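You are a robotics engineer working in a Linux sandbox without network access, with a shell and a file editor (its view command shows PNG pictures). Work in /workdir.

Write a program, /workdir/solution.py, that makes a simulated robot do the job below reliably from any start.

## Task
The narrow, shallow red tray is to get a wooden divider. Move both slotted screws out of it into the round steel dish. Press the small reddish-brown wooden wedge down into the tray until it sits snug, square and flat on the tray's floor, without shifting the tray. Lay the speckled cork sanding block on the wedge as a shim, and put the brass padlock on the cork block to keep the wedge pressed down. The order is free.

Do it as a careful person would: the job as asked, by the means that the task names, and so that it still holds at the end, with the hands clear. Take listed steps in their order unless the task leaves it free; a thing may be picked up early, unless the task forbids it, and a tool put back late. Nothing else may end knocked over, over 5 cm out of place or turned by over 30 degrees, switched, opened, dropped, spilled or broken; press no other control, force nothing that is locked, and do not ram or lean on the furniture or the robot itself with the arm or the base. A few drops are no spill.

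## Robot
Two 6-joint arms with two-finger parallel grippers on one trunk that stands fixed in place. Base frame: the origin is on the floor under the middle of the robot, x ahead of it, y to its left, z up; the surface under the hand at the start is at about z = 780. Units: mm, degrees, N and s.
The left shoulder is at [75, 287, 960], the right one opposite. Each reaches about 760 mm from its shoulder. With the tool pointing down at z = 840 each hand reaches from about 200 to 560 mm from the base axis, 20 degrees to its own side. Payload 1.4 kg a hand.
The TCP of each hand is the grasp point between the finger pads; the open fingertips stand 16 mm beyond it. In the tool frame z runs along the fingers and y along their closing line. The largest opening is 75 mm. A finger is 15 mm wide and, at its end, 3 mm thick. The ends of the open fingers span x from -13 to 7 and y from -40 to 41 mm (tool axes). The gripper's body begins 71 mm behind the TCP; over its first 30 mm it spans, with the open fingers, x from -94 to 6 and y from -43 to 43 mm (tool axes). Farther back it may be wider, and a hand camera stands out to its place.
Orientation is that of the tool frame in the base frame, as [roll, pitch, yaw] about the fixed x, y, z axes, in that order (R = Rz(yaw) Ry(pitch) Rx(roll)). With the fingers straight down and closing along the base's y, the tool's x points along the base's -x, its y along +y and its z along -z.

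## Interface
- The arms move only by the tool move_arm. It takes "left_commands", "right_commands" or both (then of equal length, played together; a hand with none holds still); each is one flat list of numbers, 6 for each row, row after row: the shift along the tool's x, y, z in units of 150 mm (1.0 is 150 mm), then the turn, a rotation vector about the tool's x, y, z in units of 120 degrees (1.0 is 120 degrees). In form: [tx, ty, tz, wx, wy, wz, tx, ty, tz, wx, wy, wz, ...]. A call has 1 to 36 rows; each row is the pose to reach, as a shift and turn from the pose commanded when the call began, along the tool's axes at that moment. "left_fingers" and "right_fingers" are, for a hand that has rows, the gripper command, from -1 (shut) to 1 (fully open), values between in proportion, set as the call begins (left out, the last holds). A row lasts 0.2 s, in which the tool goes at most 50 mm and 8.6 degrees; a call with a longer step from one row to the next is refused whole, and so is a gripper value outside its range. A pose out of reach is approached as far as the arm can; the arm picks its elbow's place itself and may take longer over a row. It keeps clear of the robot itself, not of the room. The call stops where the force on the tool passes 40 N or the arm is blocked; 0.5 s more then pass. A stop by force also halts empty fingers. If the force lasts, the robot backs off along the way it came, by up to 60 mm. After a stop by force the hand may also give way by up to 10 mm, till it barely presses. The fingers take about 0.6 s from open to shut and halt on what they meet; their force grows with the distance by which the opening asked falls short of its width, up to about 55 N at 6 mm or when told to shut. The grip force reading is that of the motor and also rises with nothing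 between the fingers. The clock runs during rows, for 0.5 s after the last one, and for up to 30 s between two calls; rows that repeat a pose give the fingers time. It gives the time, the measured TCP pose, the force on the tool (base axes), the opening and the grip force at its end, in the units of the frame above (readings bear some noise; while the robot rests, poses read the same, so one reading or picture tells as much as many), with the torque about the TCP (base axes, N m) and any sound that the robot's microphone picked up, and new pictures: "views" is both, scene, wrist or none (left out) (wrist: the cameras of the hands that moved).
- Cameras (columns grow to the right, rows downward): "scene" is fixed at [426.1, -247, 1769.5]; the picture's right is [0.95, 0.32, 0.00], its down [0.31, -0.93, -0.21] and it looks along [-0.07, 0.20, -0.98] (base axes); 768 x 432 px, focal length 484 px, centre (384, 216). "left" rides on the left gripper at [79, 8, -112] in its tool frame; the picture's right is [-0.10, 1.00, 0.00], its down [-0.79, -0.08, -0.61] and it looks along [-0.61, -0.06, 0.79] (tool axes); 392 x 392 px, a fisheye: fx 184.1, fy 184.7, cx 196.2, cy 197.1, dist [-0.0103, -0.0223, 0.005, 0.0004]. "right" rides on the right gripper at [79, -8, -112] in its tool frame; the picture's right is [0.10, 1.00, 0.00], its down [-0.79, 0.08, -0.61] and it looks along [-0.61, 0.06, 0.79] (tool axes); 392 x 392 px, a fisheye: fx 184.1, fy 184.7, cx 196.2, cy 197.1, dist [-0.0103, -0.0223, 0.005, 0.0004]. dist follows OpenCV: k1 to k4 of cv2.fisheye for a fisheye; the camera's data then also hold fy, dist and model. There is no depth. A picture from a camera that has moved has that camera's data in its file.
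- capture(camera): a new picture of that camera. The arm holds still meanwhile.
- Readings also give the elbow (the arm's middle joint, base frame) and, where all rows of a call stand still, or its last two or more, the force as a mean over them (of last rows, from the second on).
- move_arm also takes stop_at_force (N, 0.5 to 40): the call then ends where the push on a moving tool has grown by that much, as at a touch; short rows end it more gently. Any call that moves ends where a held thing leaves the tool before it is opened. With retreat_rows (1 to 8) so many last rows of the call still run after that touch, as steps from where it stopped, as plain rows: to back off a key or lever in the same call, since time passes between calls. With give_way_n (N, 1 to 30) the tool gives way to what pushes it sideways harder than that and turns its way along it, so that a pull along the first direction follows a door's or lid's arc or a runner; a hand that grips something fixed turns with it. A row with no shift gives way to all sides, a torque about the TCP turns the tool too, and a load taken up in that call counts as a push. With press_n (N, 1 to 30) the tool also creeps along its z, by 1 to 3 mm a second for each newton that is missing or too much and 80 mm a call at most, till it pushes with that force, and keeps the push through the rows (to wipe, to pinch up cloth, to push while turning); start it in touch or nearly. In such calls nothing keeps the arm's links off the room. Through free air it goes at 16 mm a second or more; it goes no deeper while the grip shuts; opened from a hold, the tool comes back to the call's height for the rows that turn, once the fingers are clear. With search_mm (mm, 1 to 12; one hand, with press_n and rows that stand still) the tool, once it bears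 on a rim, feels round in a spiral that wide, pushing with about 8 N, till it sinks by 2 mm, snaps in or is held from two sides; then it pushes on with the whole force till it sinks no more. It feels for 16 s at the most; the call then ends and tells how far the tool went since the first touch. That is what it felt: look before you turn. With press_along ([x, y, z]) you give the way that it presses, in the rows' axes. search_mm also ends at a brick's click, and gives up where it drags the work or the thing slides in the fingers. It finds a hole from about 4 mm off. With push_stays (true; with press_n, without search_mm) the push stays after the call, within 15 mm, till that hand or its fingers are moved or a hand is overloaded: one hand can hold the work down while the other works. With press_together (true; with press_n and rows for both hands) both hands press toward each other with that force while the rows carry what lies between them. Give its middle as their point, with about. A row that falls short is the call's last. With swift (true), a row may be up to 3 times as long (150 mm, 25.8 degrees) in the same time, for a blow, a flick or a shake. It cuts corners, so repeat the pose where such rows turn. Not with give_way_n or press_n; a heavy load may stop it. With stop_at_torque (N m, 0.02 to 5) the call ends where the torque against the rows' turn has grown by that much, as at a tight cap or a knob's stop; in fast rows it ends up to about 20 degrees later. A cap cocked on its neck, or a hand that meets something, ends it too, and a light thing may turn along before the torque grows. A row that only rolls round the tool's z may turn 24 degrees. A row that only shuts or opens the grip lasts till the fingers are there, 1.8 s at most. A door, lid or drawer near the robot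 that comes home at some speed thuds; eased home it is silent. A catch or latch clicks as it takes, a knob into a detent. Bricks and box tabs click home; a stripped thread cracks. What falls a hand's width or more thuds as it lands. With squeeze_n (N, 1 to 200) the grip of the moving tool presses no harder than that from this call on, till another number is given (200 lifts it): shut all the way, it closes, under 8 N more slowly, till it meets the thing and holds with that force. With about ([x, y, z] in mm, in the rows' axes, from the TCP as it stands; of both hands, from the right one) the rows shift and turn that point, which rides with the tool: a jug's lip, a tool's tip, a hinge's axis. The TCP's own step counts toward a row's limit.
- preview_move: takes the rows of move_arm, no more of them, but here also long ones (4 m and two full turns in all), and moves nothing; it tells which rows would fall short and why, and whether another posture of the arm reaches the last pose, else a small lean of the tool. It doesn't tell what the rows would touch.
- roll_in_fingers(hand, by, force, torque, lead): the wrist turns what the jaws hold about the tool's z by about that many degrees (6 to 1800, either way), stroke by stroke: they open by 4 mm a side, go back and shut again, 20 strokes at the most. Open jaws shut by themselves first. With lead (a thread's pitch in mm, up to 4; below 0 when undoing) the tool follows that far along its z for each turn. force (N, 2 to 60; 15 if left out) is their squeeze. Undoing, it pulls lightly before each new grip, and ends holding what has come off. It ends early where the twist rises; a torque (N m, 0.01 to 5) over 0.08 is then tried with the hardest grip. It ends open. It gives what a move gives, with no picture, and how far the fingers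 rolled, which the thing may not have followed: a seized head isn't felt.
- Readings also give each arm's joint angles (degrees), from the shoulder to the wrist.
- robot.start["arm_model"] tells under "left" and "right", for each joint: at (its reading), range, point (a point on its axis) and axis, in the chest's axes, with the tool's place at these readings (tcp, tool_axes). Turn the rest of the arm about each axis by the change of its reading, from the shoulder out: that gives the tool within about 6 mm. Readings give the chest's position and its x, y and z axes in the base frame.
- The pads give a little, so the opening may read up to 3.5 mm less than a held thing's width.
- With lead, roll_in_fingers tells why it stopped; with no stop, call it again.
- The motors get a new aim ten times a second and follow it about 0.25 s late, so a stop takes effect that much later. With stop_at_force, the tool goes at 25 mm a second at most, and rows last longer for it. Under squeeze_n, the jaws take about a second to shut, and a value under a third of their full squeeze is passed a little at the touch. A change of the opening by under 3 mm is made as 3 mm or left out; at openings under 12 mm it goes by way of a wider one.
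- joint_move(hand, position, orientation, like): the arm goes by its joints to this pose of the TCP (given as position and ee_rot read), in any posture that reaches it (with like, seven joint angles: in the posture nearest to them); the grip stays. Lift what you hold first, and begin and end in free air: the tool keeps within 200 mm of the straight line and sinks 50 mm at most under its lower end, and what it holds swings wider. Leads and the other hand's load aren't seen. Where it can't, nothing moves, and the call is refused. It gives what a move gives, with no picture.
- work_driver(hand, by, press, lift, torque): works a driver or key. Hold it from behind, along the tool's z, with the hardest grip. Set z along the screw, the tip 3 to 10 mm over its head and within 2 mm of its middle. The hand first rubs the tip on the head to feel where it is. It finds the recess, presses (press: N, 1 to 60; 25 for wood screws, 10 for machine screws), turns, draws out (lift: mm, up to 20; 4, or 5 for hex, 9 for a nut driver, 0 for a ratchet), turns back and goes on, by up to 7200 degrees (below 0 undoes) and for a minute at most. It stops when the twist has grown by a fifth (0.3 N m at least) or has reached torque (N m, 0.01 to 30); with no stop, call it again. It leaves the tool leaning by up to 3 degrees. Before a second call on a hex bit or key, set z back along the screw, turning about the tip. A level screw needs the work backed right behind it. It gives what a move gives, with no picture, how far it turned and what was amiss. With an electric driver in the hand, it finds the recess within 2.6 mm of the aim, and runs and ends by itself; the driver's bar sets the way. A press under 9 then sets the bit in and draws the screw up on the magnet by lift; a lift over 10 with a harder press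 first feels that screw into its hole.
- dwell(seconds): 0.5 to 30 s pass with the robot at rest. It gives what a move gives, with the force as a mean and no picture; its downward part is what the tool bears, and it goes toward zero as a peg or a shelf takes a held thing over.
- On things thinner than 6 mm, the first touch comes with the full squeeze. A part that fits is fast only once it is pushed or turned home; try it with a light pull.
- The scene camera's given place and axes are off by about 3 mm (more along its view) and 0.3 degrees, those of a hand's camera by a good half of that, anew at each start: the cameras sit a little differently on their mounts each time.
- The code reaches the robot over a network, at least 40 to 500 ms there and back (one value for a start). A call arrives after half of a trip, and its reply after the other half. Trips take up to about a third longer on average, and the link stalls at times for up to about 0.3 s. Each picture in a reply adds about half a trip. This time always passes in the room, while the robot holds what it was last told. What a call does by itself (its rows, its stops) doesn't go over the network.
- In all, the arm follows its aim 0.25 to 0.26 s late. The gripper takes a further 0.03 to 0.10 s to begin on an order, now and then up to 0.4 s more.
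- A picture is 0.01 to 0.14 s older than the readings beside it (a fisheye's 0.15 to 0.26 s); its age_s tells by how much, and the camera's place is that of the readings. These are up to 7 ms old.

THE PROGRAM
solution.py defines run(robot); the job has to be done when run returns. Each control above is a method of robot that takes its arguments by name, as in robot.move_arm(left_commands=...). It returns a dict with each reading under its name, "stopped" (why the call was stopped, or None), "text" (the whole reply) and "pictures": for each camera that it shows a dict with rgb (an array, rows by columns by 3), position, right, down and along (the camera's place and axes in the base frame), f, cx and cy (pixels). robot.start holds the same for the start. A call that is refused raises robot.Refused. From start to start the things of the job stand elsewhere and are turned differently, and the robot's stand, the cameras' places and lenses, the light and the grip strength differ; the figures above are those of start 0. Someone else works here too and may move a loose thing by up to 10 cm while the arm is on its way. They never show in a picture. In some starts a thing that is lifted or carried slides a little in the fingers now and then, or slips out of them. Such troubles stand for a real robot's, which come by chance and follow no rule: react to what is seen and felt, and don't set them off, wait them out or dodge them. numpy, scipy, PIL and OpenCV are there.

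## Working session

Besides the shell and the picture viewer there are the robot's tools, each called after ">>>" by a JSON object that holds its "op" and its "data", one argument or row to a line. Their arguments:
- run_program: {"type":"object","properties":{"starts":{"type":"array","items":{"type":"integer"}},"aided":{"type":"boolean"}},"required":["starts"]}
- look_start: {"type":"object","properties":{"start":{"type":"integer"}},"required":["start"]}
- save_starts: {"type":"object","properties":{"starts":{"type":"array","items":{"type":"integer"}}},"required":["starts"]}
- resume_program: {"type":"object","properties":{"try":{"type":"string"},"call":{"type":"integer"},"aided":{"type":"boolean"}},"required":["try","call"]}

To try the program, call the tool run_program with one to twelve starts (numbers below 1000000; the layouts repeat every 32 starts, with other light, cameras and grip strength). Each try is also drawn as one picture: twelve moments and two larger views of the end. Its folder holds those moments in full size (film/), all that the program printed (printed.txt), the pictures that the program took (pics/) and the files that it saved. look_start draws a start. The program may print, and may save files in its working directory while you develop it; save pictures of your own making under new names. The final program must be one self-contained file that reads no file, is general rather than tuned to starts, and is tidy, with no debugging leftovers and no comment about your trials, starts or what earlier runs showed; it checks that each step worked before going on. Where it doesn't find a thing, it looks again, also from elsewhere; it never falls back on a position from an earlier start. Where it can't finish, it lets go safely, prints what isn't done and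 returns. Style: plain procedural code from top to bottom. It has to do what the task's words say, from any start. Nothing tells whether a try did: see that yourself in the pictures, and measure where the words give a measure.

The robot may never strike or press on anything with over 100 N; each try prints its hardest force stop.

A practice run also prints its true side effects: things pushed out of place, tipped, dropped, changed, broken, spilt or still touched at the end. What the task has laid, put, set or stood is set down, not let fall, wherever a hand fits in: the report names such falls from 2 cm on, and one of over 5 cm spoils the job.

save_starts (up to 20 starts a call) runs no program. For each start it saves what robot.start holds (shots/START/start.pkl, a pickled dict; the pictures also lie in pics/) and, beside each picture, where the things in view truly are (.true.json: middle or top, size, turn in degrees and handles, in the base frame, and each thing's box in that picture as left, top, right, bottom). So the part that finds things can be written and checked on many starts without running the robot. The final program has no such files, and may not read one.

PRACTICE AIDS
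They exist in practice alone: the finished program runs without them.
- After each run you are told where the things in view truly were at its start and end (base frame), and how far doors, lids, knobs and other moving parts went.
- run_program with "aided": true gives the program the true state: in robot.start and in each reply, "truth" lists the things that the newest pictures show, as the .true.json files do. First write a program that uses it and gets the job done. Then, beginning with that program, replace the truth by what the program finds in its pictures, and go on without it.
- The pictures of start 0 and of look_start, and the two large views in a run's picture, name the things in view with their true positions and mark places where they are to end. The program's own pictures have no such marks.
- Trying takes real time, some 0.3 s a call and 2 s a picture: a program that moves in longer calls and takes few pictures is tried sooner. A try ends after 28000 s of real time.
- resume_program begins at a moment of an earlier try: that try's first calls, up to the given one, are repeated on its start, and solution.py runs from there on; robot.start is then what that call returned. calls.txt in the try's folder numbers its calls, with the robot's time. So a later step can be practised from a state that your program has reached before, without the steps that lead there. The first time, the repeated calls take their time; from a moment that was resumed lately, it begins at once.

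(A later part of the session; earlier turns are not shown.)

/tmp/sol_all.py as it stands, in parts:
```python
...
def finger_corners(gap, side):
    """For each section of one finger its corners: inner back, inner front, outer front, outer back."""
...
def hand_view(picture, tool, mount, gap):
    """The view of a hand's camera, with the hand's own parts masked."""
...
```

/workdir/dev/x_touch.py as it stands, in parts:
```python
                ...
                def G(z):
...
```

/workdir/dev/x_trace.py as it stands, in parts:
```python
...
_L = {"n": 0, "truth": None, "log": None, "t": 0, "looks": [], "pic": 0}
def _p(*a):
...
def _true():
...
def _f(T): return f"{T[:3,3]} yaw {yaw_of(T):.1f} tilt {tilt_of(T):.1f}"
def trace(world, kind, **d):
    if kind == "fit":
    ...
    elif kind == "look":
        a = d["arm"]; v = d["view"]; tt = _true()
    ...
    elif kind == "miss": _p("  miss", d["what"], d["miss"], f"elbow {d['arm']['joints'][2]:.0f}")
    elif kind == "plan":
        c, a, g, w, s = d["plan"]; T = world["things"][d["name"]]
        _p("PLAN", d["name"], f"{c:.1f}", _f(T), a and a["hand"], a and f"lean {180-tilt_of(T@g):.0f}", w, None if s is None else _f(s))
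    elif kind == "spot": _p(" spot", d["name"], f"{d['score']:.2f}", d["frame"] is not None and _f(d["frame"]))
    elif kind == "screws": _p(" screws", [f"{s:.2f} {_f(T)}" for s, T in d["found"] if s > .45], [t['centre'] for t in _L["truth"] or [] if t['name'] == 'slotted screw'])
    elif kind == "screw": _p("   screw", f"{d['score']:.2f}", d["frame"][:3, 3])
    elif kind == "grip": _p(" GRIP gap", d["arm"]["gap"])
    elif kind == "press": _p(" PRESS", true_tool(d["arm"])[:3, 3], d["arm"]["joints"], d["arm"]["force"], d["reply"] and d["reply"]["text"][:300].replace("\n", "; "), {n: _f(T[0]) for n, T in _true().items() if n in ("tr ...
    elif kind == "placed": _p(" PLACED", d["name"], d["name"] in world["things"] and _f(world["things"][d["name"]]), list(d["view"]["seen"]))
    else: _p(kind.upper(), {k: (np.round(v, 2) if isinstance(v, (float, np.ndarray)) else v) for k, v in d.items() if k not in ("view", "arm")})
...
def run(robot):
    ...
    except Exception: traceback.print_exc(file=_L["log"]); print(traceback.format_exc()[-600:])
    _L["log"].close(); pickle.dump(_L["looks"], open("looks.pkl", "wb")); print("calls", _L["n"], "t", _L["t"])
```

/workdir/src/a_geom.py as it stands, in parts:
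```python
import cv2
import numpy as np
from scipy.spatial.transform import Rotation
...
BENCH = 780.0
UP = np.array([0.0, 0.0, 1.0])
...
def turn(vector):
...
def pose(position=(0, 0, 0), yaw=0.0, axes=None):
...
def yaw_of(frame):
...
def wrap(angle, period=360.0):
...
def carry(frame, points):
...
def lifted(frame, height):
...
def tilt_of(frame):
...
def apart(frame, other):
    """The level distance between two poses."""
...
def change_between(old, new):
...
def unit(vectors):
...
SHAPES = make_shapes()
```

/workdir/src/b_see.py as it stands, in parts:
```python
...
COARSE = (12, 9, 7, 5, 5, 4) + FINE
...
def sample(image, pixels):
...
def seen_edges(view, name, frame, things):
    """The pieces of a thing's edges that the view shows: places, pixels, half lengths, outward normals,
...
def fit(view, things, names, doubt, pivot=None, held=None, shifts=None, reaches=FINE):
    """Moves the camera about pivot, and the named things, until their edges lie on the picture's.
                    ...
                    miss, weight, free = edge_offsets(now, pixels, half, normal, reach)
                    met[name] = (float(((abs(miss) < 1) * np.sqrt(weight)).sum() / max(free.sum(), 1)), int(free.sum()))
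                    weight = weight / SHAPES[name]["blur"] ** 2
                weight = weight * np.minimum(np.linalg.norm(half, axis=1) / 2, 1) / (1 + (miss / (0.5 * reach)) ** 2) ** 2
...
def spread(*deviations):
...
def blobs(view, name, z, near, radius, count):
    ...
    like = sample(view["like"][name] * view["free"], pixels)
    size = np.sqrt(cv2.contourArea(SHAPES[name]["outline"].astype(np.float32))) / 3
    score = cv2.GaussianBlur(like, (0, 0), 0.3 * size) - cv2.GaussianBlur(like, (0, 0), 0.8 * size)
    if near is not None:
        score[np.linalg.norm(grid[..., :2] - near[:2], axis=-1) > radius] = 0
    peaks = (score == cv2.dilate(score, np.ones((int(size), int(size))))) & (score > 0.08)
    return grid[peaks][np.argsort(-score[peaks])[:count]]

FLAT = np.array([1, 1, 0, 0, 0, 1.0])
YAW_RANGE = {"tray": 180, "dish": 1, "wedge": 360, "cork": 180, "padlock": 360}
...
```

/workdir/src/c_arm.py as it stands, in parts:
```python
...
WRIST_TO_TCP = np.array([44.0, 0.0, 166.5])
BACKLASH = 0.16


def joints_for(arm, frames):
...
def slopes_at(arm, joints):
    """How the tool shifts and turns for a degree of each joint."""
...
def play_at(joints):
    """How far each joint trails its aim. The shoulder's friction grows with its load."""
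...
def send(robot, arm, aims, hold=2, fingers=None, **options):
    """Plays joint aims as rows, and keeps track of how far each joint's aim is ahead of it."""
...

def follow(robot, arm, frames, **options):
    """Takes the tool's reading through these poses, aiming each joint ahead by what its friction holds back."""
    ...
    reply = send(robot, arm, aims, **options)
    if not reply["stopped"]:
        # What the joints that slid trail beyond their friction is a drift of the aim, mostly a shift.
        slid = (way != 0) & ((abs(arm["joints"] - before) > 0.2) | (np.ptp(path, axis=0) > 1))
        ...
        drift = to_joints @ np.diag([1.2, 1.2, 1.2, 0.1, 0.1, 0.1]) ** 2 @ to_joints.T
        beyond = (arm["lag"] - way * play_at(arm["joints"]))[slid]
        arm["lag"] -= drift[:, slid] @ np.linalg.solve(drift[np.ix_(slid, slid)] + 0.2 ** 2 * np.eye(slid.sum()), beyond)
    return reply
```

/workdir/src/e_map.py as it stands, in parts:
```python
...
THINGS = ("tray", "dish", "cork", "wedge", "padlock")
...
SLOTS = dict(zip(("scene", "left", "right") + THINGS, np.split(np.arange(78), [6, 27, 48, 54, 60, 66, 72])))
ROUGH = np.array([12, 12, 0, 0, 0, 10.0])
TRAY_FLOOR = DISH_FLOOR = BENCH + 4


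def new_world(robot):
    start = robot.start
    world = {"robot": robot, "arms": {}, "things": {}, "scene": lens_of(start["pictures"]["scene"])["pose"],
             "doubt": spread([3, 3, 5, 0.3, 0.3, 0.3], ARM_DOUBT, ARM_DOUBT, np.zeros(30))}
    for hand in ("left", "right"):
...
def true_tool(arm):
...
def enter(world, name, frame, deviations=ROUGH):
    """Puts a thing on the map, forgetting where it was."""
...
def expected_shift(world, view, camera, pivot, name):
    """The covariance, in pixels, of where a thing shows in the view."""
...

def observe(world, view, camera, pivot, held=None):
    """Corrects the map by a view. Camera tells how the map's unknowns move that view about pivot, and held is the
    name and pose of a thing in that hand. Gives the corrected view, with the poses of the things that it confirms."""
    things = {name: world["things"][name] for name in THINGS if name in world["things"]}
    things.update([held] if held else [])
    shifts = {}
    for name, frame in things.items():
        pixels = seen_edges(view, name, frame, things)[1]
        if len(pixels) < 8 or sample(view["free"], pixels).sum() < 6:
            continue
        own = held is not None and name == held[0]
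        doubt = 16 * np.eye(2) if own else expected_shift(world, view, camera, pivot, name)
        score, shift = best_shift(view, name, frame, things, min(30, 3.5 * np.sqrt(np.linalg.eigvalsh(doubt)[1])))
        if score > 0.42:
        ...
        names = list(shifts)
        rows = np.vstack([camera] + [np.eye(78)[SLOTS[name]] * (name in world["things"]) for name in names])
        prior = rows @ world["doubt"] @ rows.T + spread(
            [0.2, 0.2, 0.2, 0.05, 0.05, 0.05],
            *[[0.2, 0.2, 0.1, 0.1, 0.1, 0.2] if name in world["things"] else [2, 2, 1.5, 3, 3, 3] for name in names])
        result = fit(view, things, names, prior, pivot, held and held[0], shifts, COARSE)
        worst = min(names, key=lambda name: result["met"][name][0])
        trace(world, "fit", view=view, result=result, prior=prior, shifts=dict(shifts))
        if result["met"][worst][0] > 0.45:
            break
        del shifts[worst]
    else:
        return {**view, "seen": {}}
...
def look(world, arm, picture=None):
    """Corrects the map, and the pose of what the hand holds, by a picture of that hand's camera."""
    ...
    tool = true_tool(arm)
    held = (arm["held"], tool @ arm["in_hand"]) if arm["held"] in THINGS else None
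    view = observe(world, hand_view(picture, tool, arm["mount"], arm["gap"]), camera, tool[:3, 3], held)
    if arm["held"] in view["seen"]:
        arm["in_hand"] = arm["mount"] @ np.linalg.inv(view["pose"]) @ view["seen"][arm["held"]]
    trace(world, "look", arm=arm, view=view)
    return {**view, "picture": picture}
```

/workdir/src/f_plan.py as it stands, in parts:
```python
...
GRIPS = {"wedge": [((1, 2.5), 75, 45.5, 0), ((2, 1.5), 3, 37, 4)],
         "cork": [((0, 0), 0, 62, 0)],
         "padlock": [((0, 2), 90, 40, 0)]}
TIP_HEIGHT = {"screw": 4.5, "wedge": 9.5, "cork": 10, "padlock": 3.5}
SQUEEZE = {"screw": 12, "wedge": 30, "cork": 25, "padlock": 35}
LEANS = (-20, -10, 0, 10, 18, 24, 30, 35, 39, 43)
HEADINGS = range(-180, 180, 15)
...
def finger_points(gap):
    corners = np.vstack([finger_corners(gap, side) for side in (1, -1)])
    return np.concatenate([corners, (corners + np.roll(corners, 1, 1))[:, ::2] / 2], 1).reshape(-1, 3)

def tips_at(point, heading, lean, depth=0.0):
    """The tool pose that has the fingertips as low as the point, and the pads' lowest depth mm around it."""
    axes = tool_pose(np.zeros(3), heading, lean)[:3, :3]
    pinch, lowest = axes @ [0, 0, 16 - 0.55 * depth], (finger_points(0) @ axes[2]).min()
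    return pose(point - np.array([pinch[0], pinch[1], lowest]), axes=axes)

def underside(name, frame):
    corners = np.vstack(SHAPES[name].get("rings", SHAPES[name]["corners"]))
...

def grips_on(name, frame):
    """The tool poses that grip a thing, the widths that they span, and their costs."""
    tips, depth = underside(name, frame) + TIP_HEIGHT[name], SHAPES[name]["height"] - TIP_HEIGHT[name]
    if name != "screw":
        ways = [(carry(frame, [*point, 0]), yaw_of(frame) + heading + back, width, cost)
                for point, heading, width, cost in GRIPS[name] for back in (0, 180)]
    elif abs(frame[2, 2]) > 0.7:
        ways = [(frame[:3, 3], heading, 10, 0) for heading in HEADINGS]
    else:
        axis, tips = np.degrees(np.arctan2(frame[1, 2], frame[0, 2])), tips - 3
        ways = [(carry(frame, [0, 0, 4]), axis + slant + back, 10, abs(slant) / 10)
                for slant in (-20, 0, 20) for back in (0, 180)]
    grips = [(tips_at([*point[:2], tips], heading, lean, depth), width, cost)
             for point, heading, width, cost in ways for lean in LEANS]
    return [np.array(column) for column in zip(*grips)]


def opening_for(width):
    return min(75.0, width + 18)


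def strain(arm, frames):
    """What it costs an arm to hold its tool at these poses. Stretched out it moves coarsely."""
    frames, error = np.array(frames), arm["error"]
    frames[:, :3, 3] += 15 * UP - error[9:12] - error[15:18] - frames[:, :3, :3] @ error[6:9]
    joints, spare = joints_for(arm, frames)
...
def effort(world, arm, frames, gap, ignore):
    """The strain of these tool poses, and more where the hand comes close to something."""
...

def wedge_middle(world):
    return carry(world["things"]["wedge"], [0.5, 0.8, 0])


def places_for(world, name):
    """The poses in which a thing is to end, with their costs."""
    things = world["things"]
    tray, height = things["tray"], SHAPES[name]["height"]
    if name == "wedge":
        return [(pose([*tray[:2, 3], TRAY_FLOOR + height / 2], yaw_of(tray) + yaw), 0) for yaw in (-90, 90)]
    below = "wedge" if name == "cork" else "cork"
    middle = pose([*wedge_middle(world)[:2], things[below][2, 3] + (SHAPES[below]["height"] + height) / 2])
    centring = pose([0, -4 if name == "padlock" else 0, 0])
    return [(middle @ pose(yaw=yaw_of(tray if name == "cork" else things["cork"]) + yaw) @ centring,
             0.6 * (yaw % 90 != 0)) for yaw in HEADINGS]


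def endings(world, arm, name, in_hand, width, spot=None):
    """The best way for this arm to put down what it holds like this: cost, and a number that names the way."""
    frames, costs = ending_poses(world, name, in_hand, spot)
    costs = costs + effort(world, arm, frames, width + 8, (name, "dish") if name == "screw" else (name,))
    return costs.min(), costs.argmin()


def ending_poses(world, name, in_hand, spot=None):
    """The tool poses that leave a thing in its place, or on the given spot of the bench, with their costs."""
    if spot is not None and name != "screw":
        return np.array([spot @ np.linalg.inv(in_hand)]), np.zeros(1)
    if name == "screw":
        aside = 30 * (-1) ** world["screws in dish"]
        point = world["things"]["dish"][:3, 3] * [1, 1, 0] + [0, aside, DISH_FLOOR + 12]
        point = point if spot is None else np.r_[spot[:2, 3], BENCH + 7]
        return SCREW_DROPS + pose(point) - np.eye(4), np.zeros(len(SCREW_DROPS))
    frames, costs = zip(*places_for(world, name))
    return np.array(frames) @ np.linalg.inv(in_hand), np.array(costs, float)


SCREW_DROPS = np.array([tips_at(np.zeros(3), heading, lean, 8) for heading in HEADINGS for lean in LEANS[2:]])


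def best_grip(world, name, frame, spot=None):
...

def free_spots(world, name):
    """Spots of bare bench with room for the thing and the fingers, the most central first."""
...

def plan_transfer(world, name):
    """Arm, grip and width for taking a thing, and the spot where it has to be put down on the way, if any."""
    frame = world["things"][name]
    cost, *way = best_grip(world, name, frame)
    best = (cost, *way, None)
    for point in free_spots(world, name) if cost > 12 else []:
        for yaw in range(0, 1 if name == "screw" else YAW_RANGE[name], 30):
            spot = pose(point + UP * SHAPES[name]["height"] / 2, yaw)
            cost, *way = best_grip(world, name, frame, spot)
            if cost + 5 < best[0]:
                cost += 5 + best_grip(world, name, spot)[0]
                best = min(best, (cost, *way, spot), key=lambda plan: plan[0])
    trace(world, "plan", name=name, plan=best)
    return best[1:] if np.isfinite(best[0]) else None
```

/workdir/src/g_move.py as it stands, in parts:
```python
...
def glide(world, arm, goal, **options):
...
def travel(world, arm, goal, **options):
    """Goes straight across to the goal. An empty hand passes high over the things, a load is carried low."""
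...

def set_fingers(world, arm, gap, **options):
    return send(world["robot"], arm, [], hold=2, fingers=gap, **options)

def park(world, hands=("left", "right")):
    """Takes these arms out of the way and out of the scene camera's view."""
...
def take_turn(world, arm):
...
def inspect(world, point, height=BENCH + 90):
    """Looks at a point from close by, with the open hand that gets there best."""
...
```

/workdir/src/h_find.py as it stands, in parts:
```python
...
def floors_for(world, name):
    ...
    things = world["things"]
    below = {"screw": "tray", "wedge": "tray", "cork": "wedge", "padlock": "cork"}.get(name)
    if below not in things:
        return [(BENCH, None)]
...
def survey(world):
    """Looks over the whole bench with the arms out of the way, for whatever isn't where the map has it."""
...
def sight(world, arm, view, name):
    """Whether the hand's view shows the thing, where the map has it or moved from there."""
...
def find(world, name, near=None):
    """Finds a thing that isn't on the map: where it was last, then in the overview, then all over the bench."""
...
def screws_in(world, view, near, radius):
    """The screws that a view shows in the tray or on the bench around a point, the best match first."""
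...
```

```bash
cd /workdir; python - <<'E'
def edit(p,*pairs):
    s=open(p).read()
    for a,b in pairs:
        assert s.count(a)==1,(p,a,s.count(a))
        s=s.replace(a,b)
    open(p,'w').write(s)
edit('src/b_see.py',
('''                    met[name] = (float(((abs(miss) < 1) * np.sqrt(weight)).sum() / max(free.sum(), 1)), int(free.sum()))
                    weight = weight / SHAPES[name]["blur"] ** 2''','''                    blur = SHAPES[name]["blur"]
                    met[name] = (((abs(miss) < 0.3 + blur) * np.sqrt(weight)).sum() / max(free.sum(), 1), free.sum())
                    weight = weight / blur ** 2'''),
('''    size = np.sqrt(cv2.contourArea(SHAPES[name]["outline"].astype(np.float32))) / 3
''','''    size = max(3.0, np.sqrt(cv2.contourArea(SHAPES[name]["outline"].astype(np.float32))) / 3)
'''),
('np.ones((int(size), int(size)))','np.ones((int(size) | 1, int(size) | 1))'))
edit('src/c_arm.py',
('BACKLASH = 0.16\n','BACKLASH = 0.16\nSTIFFNESS = np.radians([80, 80, 80, 10, 10, 10])  # N m for each degree by which a joint trails its aim\n'),
('def follow(robot, arm, frames, **options):','def follow(robot, arm, frames, touching=False, **options):'),
('    if not reply["stopped"]:\n        # What','    if not (reply["stopped"] or touching):\n        # What'),
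('''        beyond = (arm["lag"] - way * play_at(arm["joints"]))[slid]
        arm["lag"] -= drift[:, slid] @ np.linalg.solve(drift[np.ix_(slid, slid)] + 0.2 ** 2 * np.eye(slid.sum()), beyond)
    return reply
''','''        play = way * play_at(arm["joints"])
        noise = drift[np.ix_(slid, slid)] + 0.2 ** 2 * np.eye(slid.sum())
        arm["lag"] -= drift[:, slid] @ np.linalg.solve(noise, (arm["lag"] - play)[slid])
        arm["lag"][slid] = np.clip(arm["lag"], play - 0.6, play + 0.6)[slid]
    return reply


def give_of(arm):
    """How far each joint's aim has to be ahead for a newton of push straight down, and the mm that the tool would
    sink by that in free air. Merely aiming the tool lower would let the soft wrist skid."""
    sinking = -slopes_at(arm, arm["joints"])[2]
    give = np.degrees(sinking) / 1000 / STIFFNESS
    return give, sinking @ give
'''))
edit('src/e_map.py',
('''ROUGH = np''','''SLIDING = spread([0.7, 0.1, 0.7, 0.15, 0.8, 0.15])  # how a held thing may move in the tool frame between two looks
ROUGH = np'''),
('''    """Corrects the map by a view. Camera tells how the map's unknowns move that view about pivot, and held is the
    name and pose of a thing in that hand. Gives the corrected view, with the poses of the things that it confirms."""
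    things = {name: world["things"][name] for name in THINGS if name in world["things"]}
    things.update([held] if held else [])
    shifts = {}
    for name, frame in things.items():
        pixels = seen_edges(view, name, frame, things)[1]
        if len(pixels) < 8 or sample(view["free"], pixels).sum() < 6:
            continue
        own = held is not None and name == held[0]
        doubt = 16 * np.eye(2) if own else expected_shift(world, view, camera, pivot, name)
''','''    """Corrects the map by a view. Camera tells how the map's unknowns move that view about pivot, and held names a
    thing that moves with it. Gives the corrected view, with the poses of the things that it confirms."""
    things = {name: world["things"][name] for name in THINGS if name in world["things"]}
    shifts, moved = {}, set()
    for name, frame in things.items():
        if not is_in_view(view, name, things):
            continue
        doubt = 16 * np.eye(2) if name == held else expected_shift(world, view, camera, pivot, name)
'''),
('''        rows = np.vstack([camera] + [np.eye(78)[SLOTS[name]] * (name in world["things"]) for name in names])
        prior = rows @ world["doubt"] @ rows.T + spread(
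            [0.2, 0.2, 0.2, 0.05, 0.05, 0.05],
            *[[0.2, 0.2, 0.1, 0.1, 0.1, 0.2] if name in world["things"] else [2, 2, 1.5, 3, 3, 3] for name in names])
        result = fit(view, things, names, prior, pivot, held and held[0], shifts, COARSE)
        worst = min(names, key=lambda name: result["met"][name][0])
        trace(world, "fit", view=view, result=result, prior=prior, shifts=dict(shifts))
        if result["met"][worst][0] > 0.45:
            break
        del shifts[worst]
''','''        rows = np.vstack([camera] + [np.eye(78)[SLOTS[name]] for name in names])
        prior = rows @ world["doubt"] @ rows.T + spread(*[[0.2, 0.2, 0.15, 0.07, 0.07, 0.15]] * (len(names) + 1))
        result = fit(view, things, names, prior, pivot, held, shifts, COARSE)
        trace(world, "fit", view=view, result=result, prior=prior, shifts=dict(shifts))
        surprise = result["change"] * np.linalg.solve(prior, result["change"])
        worst = min(names, key=lambda name: result["met"][name][0])
        if result["met"][worst][0] > 0.5:
            if surprise.sum() < 50 or moved >= set(names):
                break
            worst = max(set(names) - moved, key=lambda name: surprise.reshape(-1, 6)[names.index(name) + 1].sum())
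        if worst in moved:
            del shifts[worst]
        else:
            moved.add(worst)
            world["doubt"][SLOTS[worst], SLOTS[worst]] += (np.full(6, 4) if worst == held else 4 * FLAT) ** 2
'''),
('''def observe(world''','''def is_in_view(view, name, things):
    """Whether enough of a thing would show, near and steeply enough, to tell where it is."""
    way = view["pose"][:3, 3] - things[name][:3, 3]
    distance = np.linalg.norm(way)
    if view["dist"] is not None and (distance > 400 or way[2] < 0.2 * distance):
        return False
    pixels = seen_edges(view, name, things[name], things)[1]
    return len(pixels) >= 8 and sample(view["free"], pixels).sum() >= 7


def observe(world'''),
('''    held = (arm["held"], tool @ arm["in_hand"]) if arm["held"] in THINGS else None
    view = observe(world, hand_view(picture, tool, arm["mount"], arm["gap"]), camera, tool[:3, 3], held)
    if arm["held"] in view["seen"]:
        arm["in_hand"] = arm["mount"] @ np.linalg.inv(view["pose"]) @ view["seen"][arm["held"]]
''','''    held, axes = arm["held"], np.kron(np.eye(2), tool[:3, :3])
    if held in THINGS:
        enter(world, held, tool @ arm["in_hand"])
        world["doubt"][np.ix_(SLOTS[held], SLOTS[held])] = axes @ (arm["slack"] + SLIDING) @ axes.T
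    view = observe(world, hand_view(picture, tool, arm["mount"], arm["gap"]), camera, tool[:3, 3], held)
    if held in view["seen"]:
        arm["in_hand"] = arm["mount"] @ np.linalg.inv(view["pose"]) @ view["seen"][held]
        arm["slack"] = axes.T @ world["doubt"][np.ix_(SLOTS[held], SLOTS[held])] @ axes
    world["things"].pop(held, None)
'''))
edit('src/f_plan.py',
('TIP_HEIGHT = {"screw": 4.5, "wedge": 9.5, "cork": 10, "padlock": 3.5}','TIP_HEIGHT = {"screw": 6, "wedge": 9, "cork": 10, "padlock": 4.5}'),
('''    corners = np.vstack([finger_corners(gap, side) for side in (1, -1)])
''','''    """Points on both fingers. They touch a little beyond where they are seen to end."""
    corners = np.vstack([finger_corners(gap, side) for side in (1, -1)]) + 2.4 * UP
'''),
('axes @ [0, 0, 16 - 0.55 * depth]','axes @ [0, 0, 18 - 0.55 * depth]'))
s=open('src/f_plan.py').read()
a,b=s.index('def grips_on'),s.index('def opening_for')
s=s[:a]+'''def grips_on(name, frame):
    """Ways to grip a thing: tool poses, the thing's poses in the tool frame once gripped, widths and costs.
    A hand canted sideways reaches farther, and rolls the thing into line with its pads."""
    floor, depth = underside(name, frame), SHAPES[name]["height"] - TIP_HEIGHT[name]
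    tips, cants = floor + TIP_HEIGHT[name], (0,)
    if name != "screw":
        cants = (0, -10, 10, -15, 15) if name == "cork" else (0, -9, 9)
        ways = [(carry(frame, [*point, 0]), yaw_of(frame) + heading + back, width, cost)
                for point, heading, width, cost in GRIPS[name] for back in (0, 180)]
    elif abs(frame[2, 2]) > 0.7:
        ways = [(frame[:3, 3], heading, 10, 0) for heading in HEADINGS]
    else:
        axis, tips = np.degrees(np.arctan2(frame[1, 2], frame[0, 2])), floor + 1.5
        ways = [(carry(frame, [0, 0, 4]), axis + slant + back, 10, abs(slant) / 10)
                for slant in (-20, 0, 20) for back in (0, 180)]
    grips = []
    for (point, heading, width, cost), lean, cant in itertools.product(ways, LEANS, cants):
        upright = tips_at([*point[:2], tips], heading, lean, depth)
        pinch = pose([*point[:2], tips + depth / 2], heading)
        tool = pinch @ pose(axes=turn([cant, 0, 0])) @ np.linalg.inv(pinch) @ upright
        grips.append((tool, np.linalg.inv(upright) @ frame, width, cost + abs(cant) * (0.6 if name == "cork" else 1.5)))
    return [np.array(column) for column in zip(*grips)]


'''+s[b:]
a,b=s.index('def wedge_middle'),s.index('def free_spots')
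s=s[:a]+'''def wedge_middle(world):
    return carry(world["things"]["wedge"], [0.5, 0.8, 0])


def places_for(world, name):
    """The poses in which a thing may end, with their costs. The wedge spans the tray as a divider."""
    things, height = world["things"], SHAPES[name]["height"]
    tray = things["tray"]
    if name == "wedge":
        return [(pose([*tray[:2, 3], TRAY_FLOOR + height / 2], yaw_of(tray) + yaw), 0) for yaw in (-90, 90)]
    middle = pose([*wedge_middle(world)[:2], RESTS_AT[name] + height / 2], yaw_of(tray))
    balance = pose([0, -4 if name == "padlock" else 0, 0])
    return [(middle @ pose(yaw=yaw) @ balance, 0.6 * (yaw % 90 != 0)) for yaw in HEADINGS]


def tips_over(point):
    """Tool poses of all headings and leans with the fingertips at this point."""
    return TIP_POSES + pose(point) - np.eye(4)


def endings(world, name, in_hand, spot):
    """The tool poses that leave a held thing in its place, or on the given spot of the bench, with their costs."""
    if name == "screw":
        aside = 30 * (-1) ** world["screws in dish"]
        point = [*(world["things"]["dish"][:2, 3] + [0, aside]), DISH_FLOOR + 12] if spot is None else spot[:3, 3] + 2 * UP
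        return tips_over(point), np.zeros(len(TIP_POSES))
    frames, costs = zip(*(places_for(world, name) if spot is None else [(spot, 0)]))
    return np.array(frames) @ np.linalg.inv(in_hand), np.array(costs, float)


def ending_costs(world, arm, name, in_hand, width, spot):
    frames, costs = endings(world, name, in_hand, spot)
    return costs + effort(world, arm, frames, width + 4, (name, "dish") if name == "screw" else (name,))


def best_plan(world, name, frame, spot=None):
    """The cheapest way to take a thing from this pose to its place, or to the spot."""
    tools, in_hands, widths, costs = grips_on(name, frame)
    best = {"cost": np.inf}
    for arm in world["arms"].values():
        taking = costs.astype(float)
        for width in set(widths):
            taking[widths == width] += effort(world, arm, tools[widths == width], opening_for(width), (name,))
        for index in np.argsort(taking)[:1 if name == "screw" else None]:
            if taking[index] >= best["cost"]:
                break
            cost = taking[index] + ending_costs(world, arm, name, in_hands[index], widths[index], spot).min()
            if cost < best["cost"]:
                best = {"cost": cost, "name": name, "arm": arm, "grip": np.linalg.inv(frame) @ tools[index],
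                        "in_hand": in_hands[index], "width": widths[index], "spot": spot}
    return best


'''+s[b:]
s=s[:s.index('def plan_transfer')]+'''def plan_transfer(world, name):
    """Chooses arm and grip for a thing. If no single grip will do, it is first put down on a free spot."""
    frame = world["things"][name]
    best = best_plan(world, name, frame)
    for point in free_spots(world, name) if best["cost"] > 11 else []:
        for yaw in range(0, 1 if name == "screw" else YAW_RANGE[name], 30):
            spot = pose(point + UP * SHAPES[name]["height"] / 2, yaw)
            plan = best_plan(world, name, frame, spot)
            if plan["cost"] + 4 < best["cost"]:
                plan["cost"] += 4 + best_plan(world, name, spot)["cost"]
                best = plan if plan["cost"] < best["cost"] else best
    trace(world, "plan", name=name, plan=best)
    if not np.isfinite(best["cost"]):
        raise RuntimeError(f"the {name} can't be gripped where it lies")
    return best
'''
s=s.replace('''def underside(''','''TIP_POSES = np.array([tips_at(np.zeros(3), heading, lean, 5) for heading in HEADINGS for lean in LEANS[2:]])


def underside(''')
open('src/f_plan.py','w').write(s)
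edit('src/a_geom.py',('import cv2\n','import itertools\n\nimport cv2\n'))
edit('src/e_map.py',('TRAY_FLOOR = DISH_FLOOR = BENCH + 4\n','''TRAY_FLOOR = DISH_FLOOR = BENCH + 4
RESTS_ON = {"screw": "tray", "wedge": "tray", "cork": "wedge", "padlock": "cork"}
RESTS_AT = {"screw": TRAY_FLOOR, "wedge": TRAY_FLOOR, "cork": TRAY_FLOOR + 18, "padlock": TRAY_FLOOR + 48}
'''),
('''"doubt": spread([3, 3, 5''','''"other screws": [], "screws in dish": 0, "mistakes": [], "done": set(),
             "doubt": spread([3, 3, 5'''))
edit('src/h_find.py',
('''    below = {"screw": "tray", "wedge": "tray", "cork": "wedge", "padlock": "cork"}.get(name)
''','''    below = RESTS_ON.get(name)
'''))
E
cat > src/i_hand.py <<'E'


# ---------------------------------------------------------------- taking and putting

def is_close(miss, side, limits):
    """Whether a miss is within the limits: level and square to side, along side, in height, and in yaw."""
    side = unit(side[:2])
    return (abs(np.array([miss[:2] @ [-side[1], side[0]], miss[:2] @ side, miss[2], miss[5]])) < limits).all()


def rise(world, arm, height, **options):
    return glide(world, arm, lifted(true_tool(arm), height), **options)


def holds(world, arm, width, view=None):
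    """Whether the jaws still have the thing between them. After a stop they are first given time to shut."""
    if view is not None and view["stopped"]:
        set_fingers(world, arm, 0, hold=6)
    return (2.0 if arm["held"] == "screw" else width - 7) < arm["gap"] < width + 7


def give_up_hold(world, arm, width):
    arm["held"] = None
    set_fingers(world, arm, opening_for(width))
    rise(world, arm, 50)


def take(world, plan):
    """Grips a thing and lifts it. If it isn't as expected, the hand ends open and above it."""
    arm, name, grip, width = plan["arm"], plan["name"], plan["grip"], plan["width"]
    things, planned = world["things"], world["things"][name]
    above = SHAPES[name]["height"] - TIP_HEIGHT[name] + 9
    take_turn(world, arm)
    view = travel(world, arm, lifted(planned @ grip, 60), fingers=75)
    for height, limits in ((60, [12, 12, 12, 8]), (above, [3, 2.5, 3.5, 3]), (0, [3, 2.5, 2, 3])):
        for attempt in range(7):
            found = sight(world, arm, view, name) and not view["stopped"]
            if not found or apart(things[name], planned) > (25 if height == 60 else 7):
                rise(world, arm, 70 - height)
                return "moved" if found else "lost"
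            goal = lifted(things[name] @ grip, height)
            miss = change_between(goal, true_tool(arm))
            trace(world, "miss", what=f"take {name} {height:.0f}", miss=miss, goal=goal, arm=arm)
            if is_close(miss, goal[:3, 1], np.multiply(limits, 1 + 0.15 * attempt)):
                break
            view = glide(world, arm, goal, fingers=opening_for(width))
        planned = things[name]

    set_fingers(world, arm, 0, squeeze_n=SQUEEZE[name])
    offset = (goal[:3, 3] - true_tool(arm)[:3, 3]) @ goal[:3, :3] * [1, 0, 1]
    arm.update(held=name, in_hand=pose(offset) @ plan["in_hand"], slack=spread([1.5, 1.5, 1.5, 2, 2, 4]))
    del things[name]
    trace(world, "grip", arm=arm)
    if holds(world, arm, width) and holds(world, arm, width, rise(world, arm, 20)):
        return "held"
    give_up_hold(world, arm, width)
    return "dropped"


def bear_down(world, arm, depth):
    """Lets the tool sink by depth, or else push straight down on what it meets."""
    give, sinks = give_of(arm)
    start = arm["joints"] + arm["lag"]
    reply = send(world["robot"], arm, np.linspace(start, start + give * depth / sinks, 4)[1:], views="wrist")
    return {**look(world, arm, reply["pictures"].get(arm["hand"])), "stopped": reply["stopped"]}


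def put(world, plan):
    """Carries what the hand holds to its place, or to the plan's spot, sets it down and lets go."""
    arm, name, width, spot = plan["arm"], plan["name"], plan["width"], plan["spot"]
    below = None if spot is not None else "dish" if name == "screw" else RESTS_ON[name]
    snug = below == "tray"

    def choose():
        return ending_costs(world, arm, name, arm["in_hand"], width, spot).argmin()

    def goal_at(height):
        return lifted(endings(world, name, arm["in_hand"], spot)[0][way], height)

    # The cork would hide the wedge from right above it, so the first look at that is from the side.
    way = choose()
    goal = goal_at(25)
    aside = 80 * (below == "wedge") * goal[:3, 1] * np.sign((true_tool(arm) - goal)[:3, 3] @ goal[:3, 1])
    view = travel(world, arm, pose(aside) @ goal)
    if not holds(world, arm, width, view):
        return "dropped"
    if below and not sight(world, arm, view, below):
        return "no place"
    way = choose()
    if apart(goal_at(25), true_tool(arm)) > 12:
        view = travel(world, arm, goal_at(25))

    for height, limits in ((25, [8, 8, 8, 6]), (12, [3, 1.3, 3, 1.5] if snug else [3, 3, 3.5, 4])):
        for attempt in range(9):
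            if not holds(world, arm, width, view):
                return "dropped"
            goal = goal_at(height)
            miss = change_between(goal, true_tool(arm))
            trace(world, "miss", what=f"put {name} {height:.0f}", miss=miss, goal=goal, arm=arm)
            if is_close(miss, world["things"]["tray"][:3, 1], np.multiply(limits, 1 + 0.1 * attempt)):
                break
            view = glide(world, arm, goal)

    view = glide(world, arm, goal_at(1), touching=True)
    for _ in range(0 if name == "screw" else 3):
        miss = change_between(goal_at(0), true_tool(arm))
        trace(world, "miss", what=f"put {name} down", miss=miss, goal=goal_at(0), arm=arm)
        if miss[2] < 1 or view["stopped"]:
            break
        view = bear_down(world, arm, min(miss[2], 4) + 1)
    if not holds(world, arm, width, view):
        return "dropped"

    frame, rest = true_tool(arm) @ arm["in_hand"], goal_at(0) @ arm["in_hand"]
    set_fingers(world, arm, arm["gap"] + (7 if snug else 11))
    arm["held"] = None
    if name != "screw":
        enter(world, name, pose([*frame[:2, 3], rest[2, 3]], yaw_of(frame)), [2, 2, 1, 2, 2, 3])
    rise(world, arm, 22)
    view = rise(world, arm, 25, fingers=75)
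    trace(world, "placed", name=name, view=view, arm=arm)
    return "placed" if name == "screw" or sight(world, arm, view, name) else "lost"


def press_wedge(world):
    """Pushes straight down on the wedge with shut fingertips. Tells whether the push was firm."""
    def over_wedge():
        return tips_over(wedge_middle(world) + UP * SHAPES["wedge"]["height"] / 2)

    costs = {hand: effort(world, arm, over_wedge(), 0, ("wedge",)) + (apart(true_tool(arm), over_wedge()[0]) > 150)
             for hand, arm in world["arms"].items()}
    hand = min(costs, key=lambda hand: costs[hand].min())
    arm, way = world["arms"][hand], costs[hand].argmin()
    take_turn(world, arm)
    if not sight(world, arm, travel(world, arm, lifted(over_wedge()[way], 40), fingers=75), "wedge"):
        return False
    glide(world, arm, lifted(over_wedge()[way], 16), fingers=0)
    glide(world, arm, lifted(over_wedge()[way], 5))

    start, (give, _) = arm["joints"] + arm["lag"], give_of(arm)
    firm = False
    for force in (5, 11, 18, 25):
        reply = send(world["robot"], arm, np.linspace(arm["joints"] + arm["lag"], start + force * give, 5)[1:], hold=4)
        trace(world, "press", arm=arm, force=force)
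        firm = arm["force"][2] > 15
        if reply["stopped"] or apart(true_tool(arm), over_wedge()[way]) > 10 or arm["force"][2] > 24:
            break
    send(world["robot"], arm, np.linspace(arm["joints"] + arm["lag"], start, 9)[1:])
    rise(world, arm, 20)
    rise(world, arm, 20, fingers=75)
    trace(world, "press", arm=arm, force=0)
    return firm
E
cat > src/j_job.py <<'E'


# ---------------------------------------------------------------- the job

def is_placed(world, name):
    """Whether the map has the thing flat in its place."""
    frame = world["things"].get(name)
    if frame is None or RESTS_ON[name] not in world["things"]:
        return False
    place = min((place for place, _ in places_for(world, name)), key=lambda place: abs(wrap(yaw_of(place) - yaw_of(frame))))
    miss = change_between(place, frame)
    trace(world, "check", name=name, miss=miss)
    return apart(place, frame) < 9 and abs(miss[2]) < 3 and tilt_of(frame) < 5 and (name != "wedge" or abs(miss[5]) < 5)


def transfer(world, name):
    """One attempt to take a thing to its place. Tells how that ended."""
    plan = plan_transfer(world, name)
    arm = plan["arm"]
    outcome = take(world, plan)
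    if outcome == "held":
        outcome = put(world, plan)
        if outcome == "dropped":
            give_up_hold(world, arm, plan["width"])
    trace(world, "outcome", name=name, outcome=outcome)
    if outcome in ("lost", "dropped") and name != "screw":
        find(world, name, true_tool(arm)[:3, 3])
    return "relayed" if outcome == "placed" and plan["spot"] is not None else outcome


def clear_tray(world):
    for _ in range(8):
        if world["screws in dish"] == 2:
            return
        world["things"].pop("screw", None)
        view = inspect(world, world["things"]["tray"][:3, 3])
        screws = screws_in(world, view, world["things"]["tray"][:3, 3], 120)
        if not screws:
            raise RuntimeError("a screw can't be found")
        world["things"]["screw"], world["other screws"] = screws[0], screws[1:]
        world["screws in dish"] += transfer(world, "screw") == "placed"
        world["other screws"] = []


def place(world, name):
    for _ in range(8):
        if name not in world["things"]:
            find(world, name)
        if is_placed(world, name):
            return
        transfer(world, name)
    raise RuntimeError(f"the {name} didn't get to its place")


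def run(robot):
    world = new_world(robot)
    try:
        survey(world)
        for name in ("tray", "dish"):
            if name not in world["things"]:
                find(world, name)
        clear_tray(world)
        place(world, "wedge")
        press_wedge(world)
        world["done"] |= {"wedge", "tray"}
        place(world, "cork")
        place(world, "padlock")
    except RuntimeError as trouble:
        print("Not finished:", trouble)
    park(world)
E
python - <<'E'
p='/workdir/src/g_move.py'; s=open(p).read()
s=s.replace('''def set_fingers(world, arm, gap, **options):
    return send(world["robot"], arm, [], hold=2, fingers=gap, **options)''','''def set_fingers(world, arm, gap, **options):
    return send(world["robot"], arm, [], fingers=gap, **options)''')
open(p,'w').write(s)
p='/workdir/dev/x_trace.py'; s=open(p).read()
a,b=s.index('    elif kind == "plan"'),s.index('    elif kind == "spot"')
s=s[:a]+'''    elif kind == "plan":
        P = d["plan"]; T = world["things"][d["name"]]
        if "arm" in P: G = T @ P["grip"]; _p("PLAN", d["name"], f"{P['cost']:.1f}", _f(T), P["arm"]["hand"], f"lean {180-tilt_of(G):.0f} cant {np.degrees(np.arcsin(G[2,1])):.0f}", P["width"], None if P["spot"] is None else _f(P["spot"]))
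        else: _p("PLAN none", d["name"], _f(T))
'''+s[b:]
a,b=s.index('    elif kind == "press"'),s.index('    elif kind == "placed"')
s=s[:a]+'''    elif kind == "press": _p(" PRESS", d["force"], true_tool(d["arm"])[:3, 3], f"lean {180-tilt_of(true_tool(d['arm'])):.0f}", d["arm"]["force"], *[_f(T[0]) for n, T in _true().items() if n == "tray" and not d["force"]])
'''+s[b:]
s=s.replace('''_L["log"].close();''','''_p("END"); _L["log"].close();''')
open(p,'w').write(s)
E
dev/build.sh dev/x_trace.py
cat > dev/lg <<'E'
#!/bin/bash
# lg run_start [pattern] [from] [to]
f=$(ls -d /workdir/runs/$1 | head -1)/log.txt
awk -v a=${3:-0} -v b=${4:-9999} '($1+0>=a && $1+0<=b) || $1 !~ /^[0-9]+$/' $f | grep -E "${2:-PLAN|OUTCOME|STOP|SOUND|PRESS|GRIP|CHECK|spot|Error|File}" | sed -E 's/^ *([0-9]+) +[0-9.]+ /\1 /; s/  +/ /g; s/\[ /[/g; s/ \]/]/g; s/ tilt 0.0//g; s/array//g'"; s/'//g" | cut -c1-${W:-170}
E
chmod +x dev/lg
```

```text
1484 solution.py
```

>>> {"op": "run_program", "data": {
  "starts": [0,1],
  "aided": true
}}

```text
start 0: the program ran to its end; ended at 235 s after 87 calls; force stops 0; side effects: none; picture: runs/011_start0/film.png
truly, at the start (base frame, mm): steel dish middle [474.0, 86.0, 790.0], turned 159.0 degrees; wood offcut middle [329.0, -1.0, 789.0], turned 147.0 degrees; screw tray top [526.0, -88.0, 784.0], turned 5.0 degrees; sanding block middle [486.0, -318.0, 795.0], turned -129.0 degrees; padlock middle [320.0, -90.0, 787.0], turned -148.0 degrees; stay nut middle [454.0, 93.0, 788.0], turned 159.0 degrees; stay nut middle [477.0, 65.0, 788.0], turned -176.0 degrees; stay nut middle [490.0, 99.0, 788.0], turned -151.0 degrees; red screw tray middle [526.0, -88.0, 786.0], turned 5.0 degrees; middle bench drawer middle [440.0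, 60.0, 650.0], slid to 0.0 (shut 0.0, open 328.0); hardwood block middle [640.0, -385.0, 805.0], turned -177.0 degrees; right bench drawer middle [440.0, -434.0, 650.0], slid to 0.0 (shut 0.0, open 328.0)
truly, at the end (base frame, mm): steel dish middle [474.0, 85.0, 790.0], turned 158.0 degrees; wood offcut middle [526.0, -88.0, 793.0], turned 95.0 degrees; screw tray top [525.0, -88.0, 784.0], turned 5.0 degrees; sanding block middle [527.0, -89.0, 817.0], turned -175.0 degrees; padlock middle [514.0, -91.0, 839.0], turned 95.0 degrees; right bench drawer middle [440.0, -434.0, 650.0], slid to 0.0 (shut 0.0, open 328.0); left bench drawer middle [441.0, 553.0, 650.0], slid to 0.0 (shut 0.0, open 328.0); punch middle [660.0, -485.0, 791.0], turned -3.0 degrees; hardwood block middle [640.0, -385.0, 805.0], turned -177.0 degrees; stay nut middle [454.0, 93.0, 788.0], turned 158.0 degrees
truly, parts that move: middle bench drawer slides from 0 (shut) to 328 (open) mm: 0 at the start, 0 to 0 on the way, 0 at the end; right bench drawer slides from 0 (shut) to 328 (open) mm: 0 at the start, 0 to 0 on the way, 0 at the end; left bench drawer slides from 0 (shut) to 328 (open) mm: 0 at the start, 0 to 0 on the way, 0 at the end; near latch rod of the blue locker door slides from 0 (shut) to 16 (open) mm: 0 at the start, 0 to 0 on the way, 0 at the end; latch spindle of the blue locker door turns from 0 (shut) to 60 (open) degrees: 0 at the start, 0 to 0 on the way, 0 at the end
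calls 87 t 235.2

start 1: the program ran to its end; ended at 134 s after 43 calls; force stops 0; side effects: none; picture: runs/011_start1/film.png
truly, at the start (base frame, mm): steel dish middle [624.0, 72.0, 790.0], turned -156.0 degrees; wood offcut middle [467.0, -75.0, 789.0], turned 134.0 degrees; screw tray top [628.0, -70.0, 784.0], turned 170.0 degrees; sanding block middle [487.0, -209.0, 795.0], turned 101.0 degrees; padlock middle [433.0, 111.0, 787.0], turned -7.0 degrees; red screw tray middle [628.0, -70.0, 786.0], turned 170.0 degrees; stay nut middle [605.0, 63.0, 788.0], turned -156.0 degrees; stay nut middle [626.0, 93.0, 788.0], turned -106.0 degrees; stay nut middle [641.0, 60.0, 788.0], turned -131.0 degrees; middle bench drawer middle [540.0, 60.0, 650.0], slid to 0.0 (shut 0.0, open 328.0)
truly, at the end (base frame, mm): steel dish middle [624.0, 72.0, 790.0], turned -156.0 degrees; wood offcut middle [503.0, 2.0, 789.0], turned 147.0 degrees; screw tray top [628.0, -70.0, 784.0], turned 170.0 degrees; sanding block middle [487.0, -209.0, 795.0], turned 101.0 degrees; padlock middle [433.0, 111.0, 787.0], turned -7.0 degrees; right bench drawer middle [540.0, -434.0, 650.0], slid to 0.0 (shut 0.0, open 328.0)
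truly, parts that move: middle bench drawer slides from 0 (shut) to 328 (open) mm: 0 at the start, 0 to 0 on the way, 0 at the end; right bench drawer slides from 0 (shut) to 328 (open) mm: 0 at the start, 0 to 0 on the way, 0 at the end; near latch rod of the blue locker door slides from 0 (shut) to 16 (open) mm: 0 at the start, 0 to 0 on the way, 0 at the end
Not finished: a screw can't be found
calls 43 t 133.8
```

```bash
cd /workdir; dev/lg 011_start0; dev/lg 011_start1
```

```text
3 spot tray 0.99 [522. -87.1 786.] yaw 4.9
3 spot dish 1.00 [470.7 86.2 790.] yaw 0.0
3 spot cork 0.65 [481.7 -319.5 795.] yaw 50.2
3 spot wedge 0.91 [326.8 -2.7 789.] yaw 146.0
3 spot padlock 0.50 False
4 PLAN screw 2.3 [500.5 -89.3 790.5] yaw 0.0 left lean 35 cant 0 10 None
11 GRIP gap 8.5
19 OUTCOME {name: screw, outcome: placed}
20 PLAN screw 2.2 [544.9 -85.7 790.5] yaw 0.0 right lean 24 cant 0 10 None
27 GRIP gap 8.8
34 OUTCOME {name: screw, outcome: placed}
34 CHECK {name: wedge, miss: ([-198.1, 87.6, -4. , -0. , -0. , 52.3])}
34 PLAN wedge 2.3 [323.1 -0.9 789.] yaw 147.0 right lean 18 cant 0 45.5 None
38 GRIP gap 44.5
46 OUTCOME {name: wedge, outcome: placed}
46 CHECK {name: wedge, miss: ([-0.7, 0.1, 0.2, -0.3, -1.2, -0.7])}
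50 PRESS 5 [511.8 -92.7 819.4] lean 17 [-3.8 -1.8 4.4]
51 PRESS 11 [511.8 -92.8 817.5] lean 17 [2.7 1.6 11.2]
52 PRESS 18 [510.3 -93.2 815.5] lean 16 [3.3 1.4 17.4]
53 PRESS 25 [506.8 -94.7 811.9] lean 15 [-0.3 -0.2 22.6]
56 PRESS 0 [509.9 -93.9 857.1] lean 16 [-0.1 0. -3.] [526. -88. 786.] yaw 5.0
56 CHECK {name: cork, miss: ([-42.4, -228.1, -22. , -0. , -0. , 0.8])}
56 PLAN cork 1.4 [477.5 -316.3 795.] yaw 50.6 right lean 18 cant 0 62 None
60 GRIP gap 61.5
71 OUTCOME {name: cork, outcome: placed}
71 CHECK {name: cork, miss: ([0.9, -0.1, 0.1, -0.1, -0.2, 0.6])}
74 spot padlock 0.50 False
75 spot padlock 0.79 [305.8 -74.8 787.5] yaw -149.3
75 CHECK {name: padlock, miss: ([-210.9, 9.7, -52. , -0. , 0. , -3.8])}
75 PLAN padlock 2.4 [305.8 -74.8 787.5] yaw -149.3 right lean 18 cant -0 40 None
79 GRIP gap 39.4
86 OUTCOME {name: padlock, outcome: placed}
86 CHECK {name: padlock, miss: ([-2.5, -1.3, 0.5, 0.2, -1.3, -1.2])}
3 spot tray 1.00 [632.1 -69.2 786.] yaw 169.9
3 spot dish 1.00 [627.6 72.2 790.] yaw -0.0
3 spot cork 0.67 [492.2 -211.9 795.] yaw 100.5
3 spot wedge 0.84 [470.4 -75.2 789.] yaw 133.5
3 spot padlock 0.83 [433.8 98.1 787.5] yaw -9.9
4 PLAN screw 8.9 [605.5 -64.7 790.5] yaw 0.0 left lean 43 cant 0 10 None
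11 OUTCOME {name: screw, outcome: lost}
15 PLAN screw 9.2 [608.1 -66.8 790.5] yaw 0.0 right lean 35 cant 0 10 [410. -10. 786.5] yaw 0.0
19 GRIP gap 8.6
26 OUTCOME {name: screw, outcome: placed}
27 PLAN screw 11.9 [652.3 -75. 790.5] yaw 0.0 right lean 39 cant 0 10 [410. -10. 786.5] yaw 0.0
33 GRIP gap 8.6
40 OUTCOME {name: screw, outcome: placed}
```

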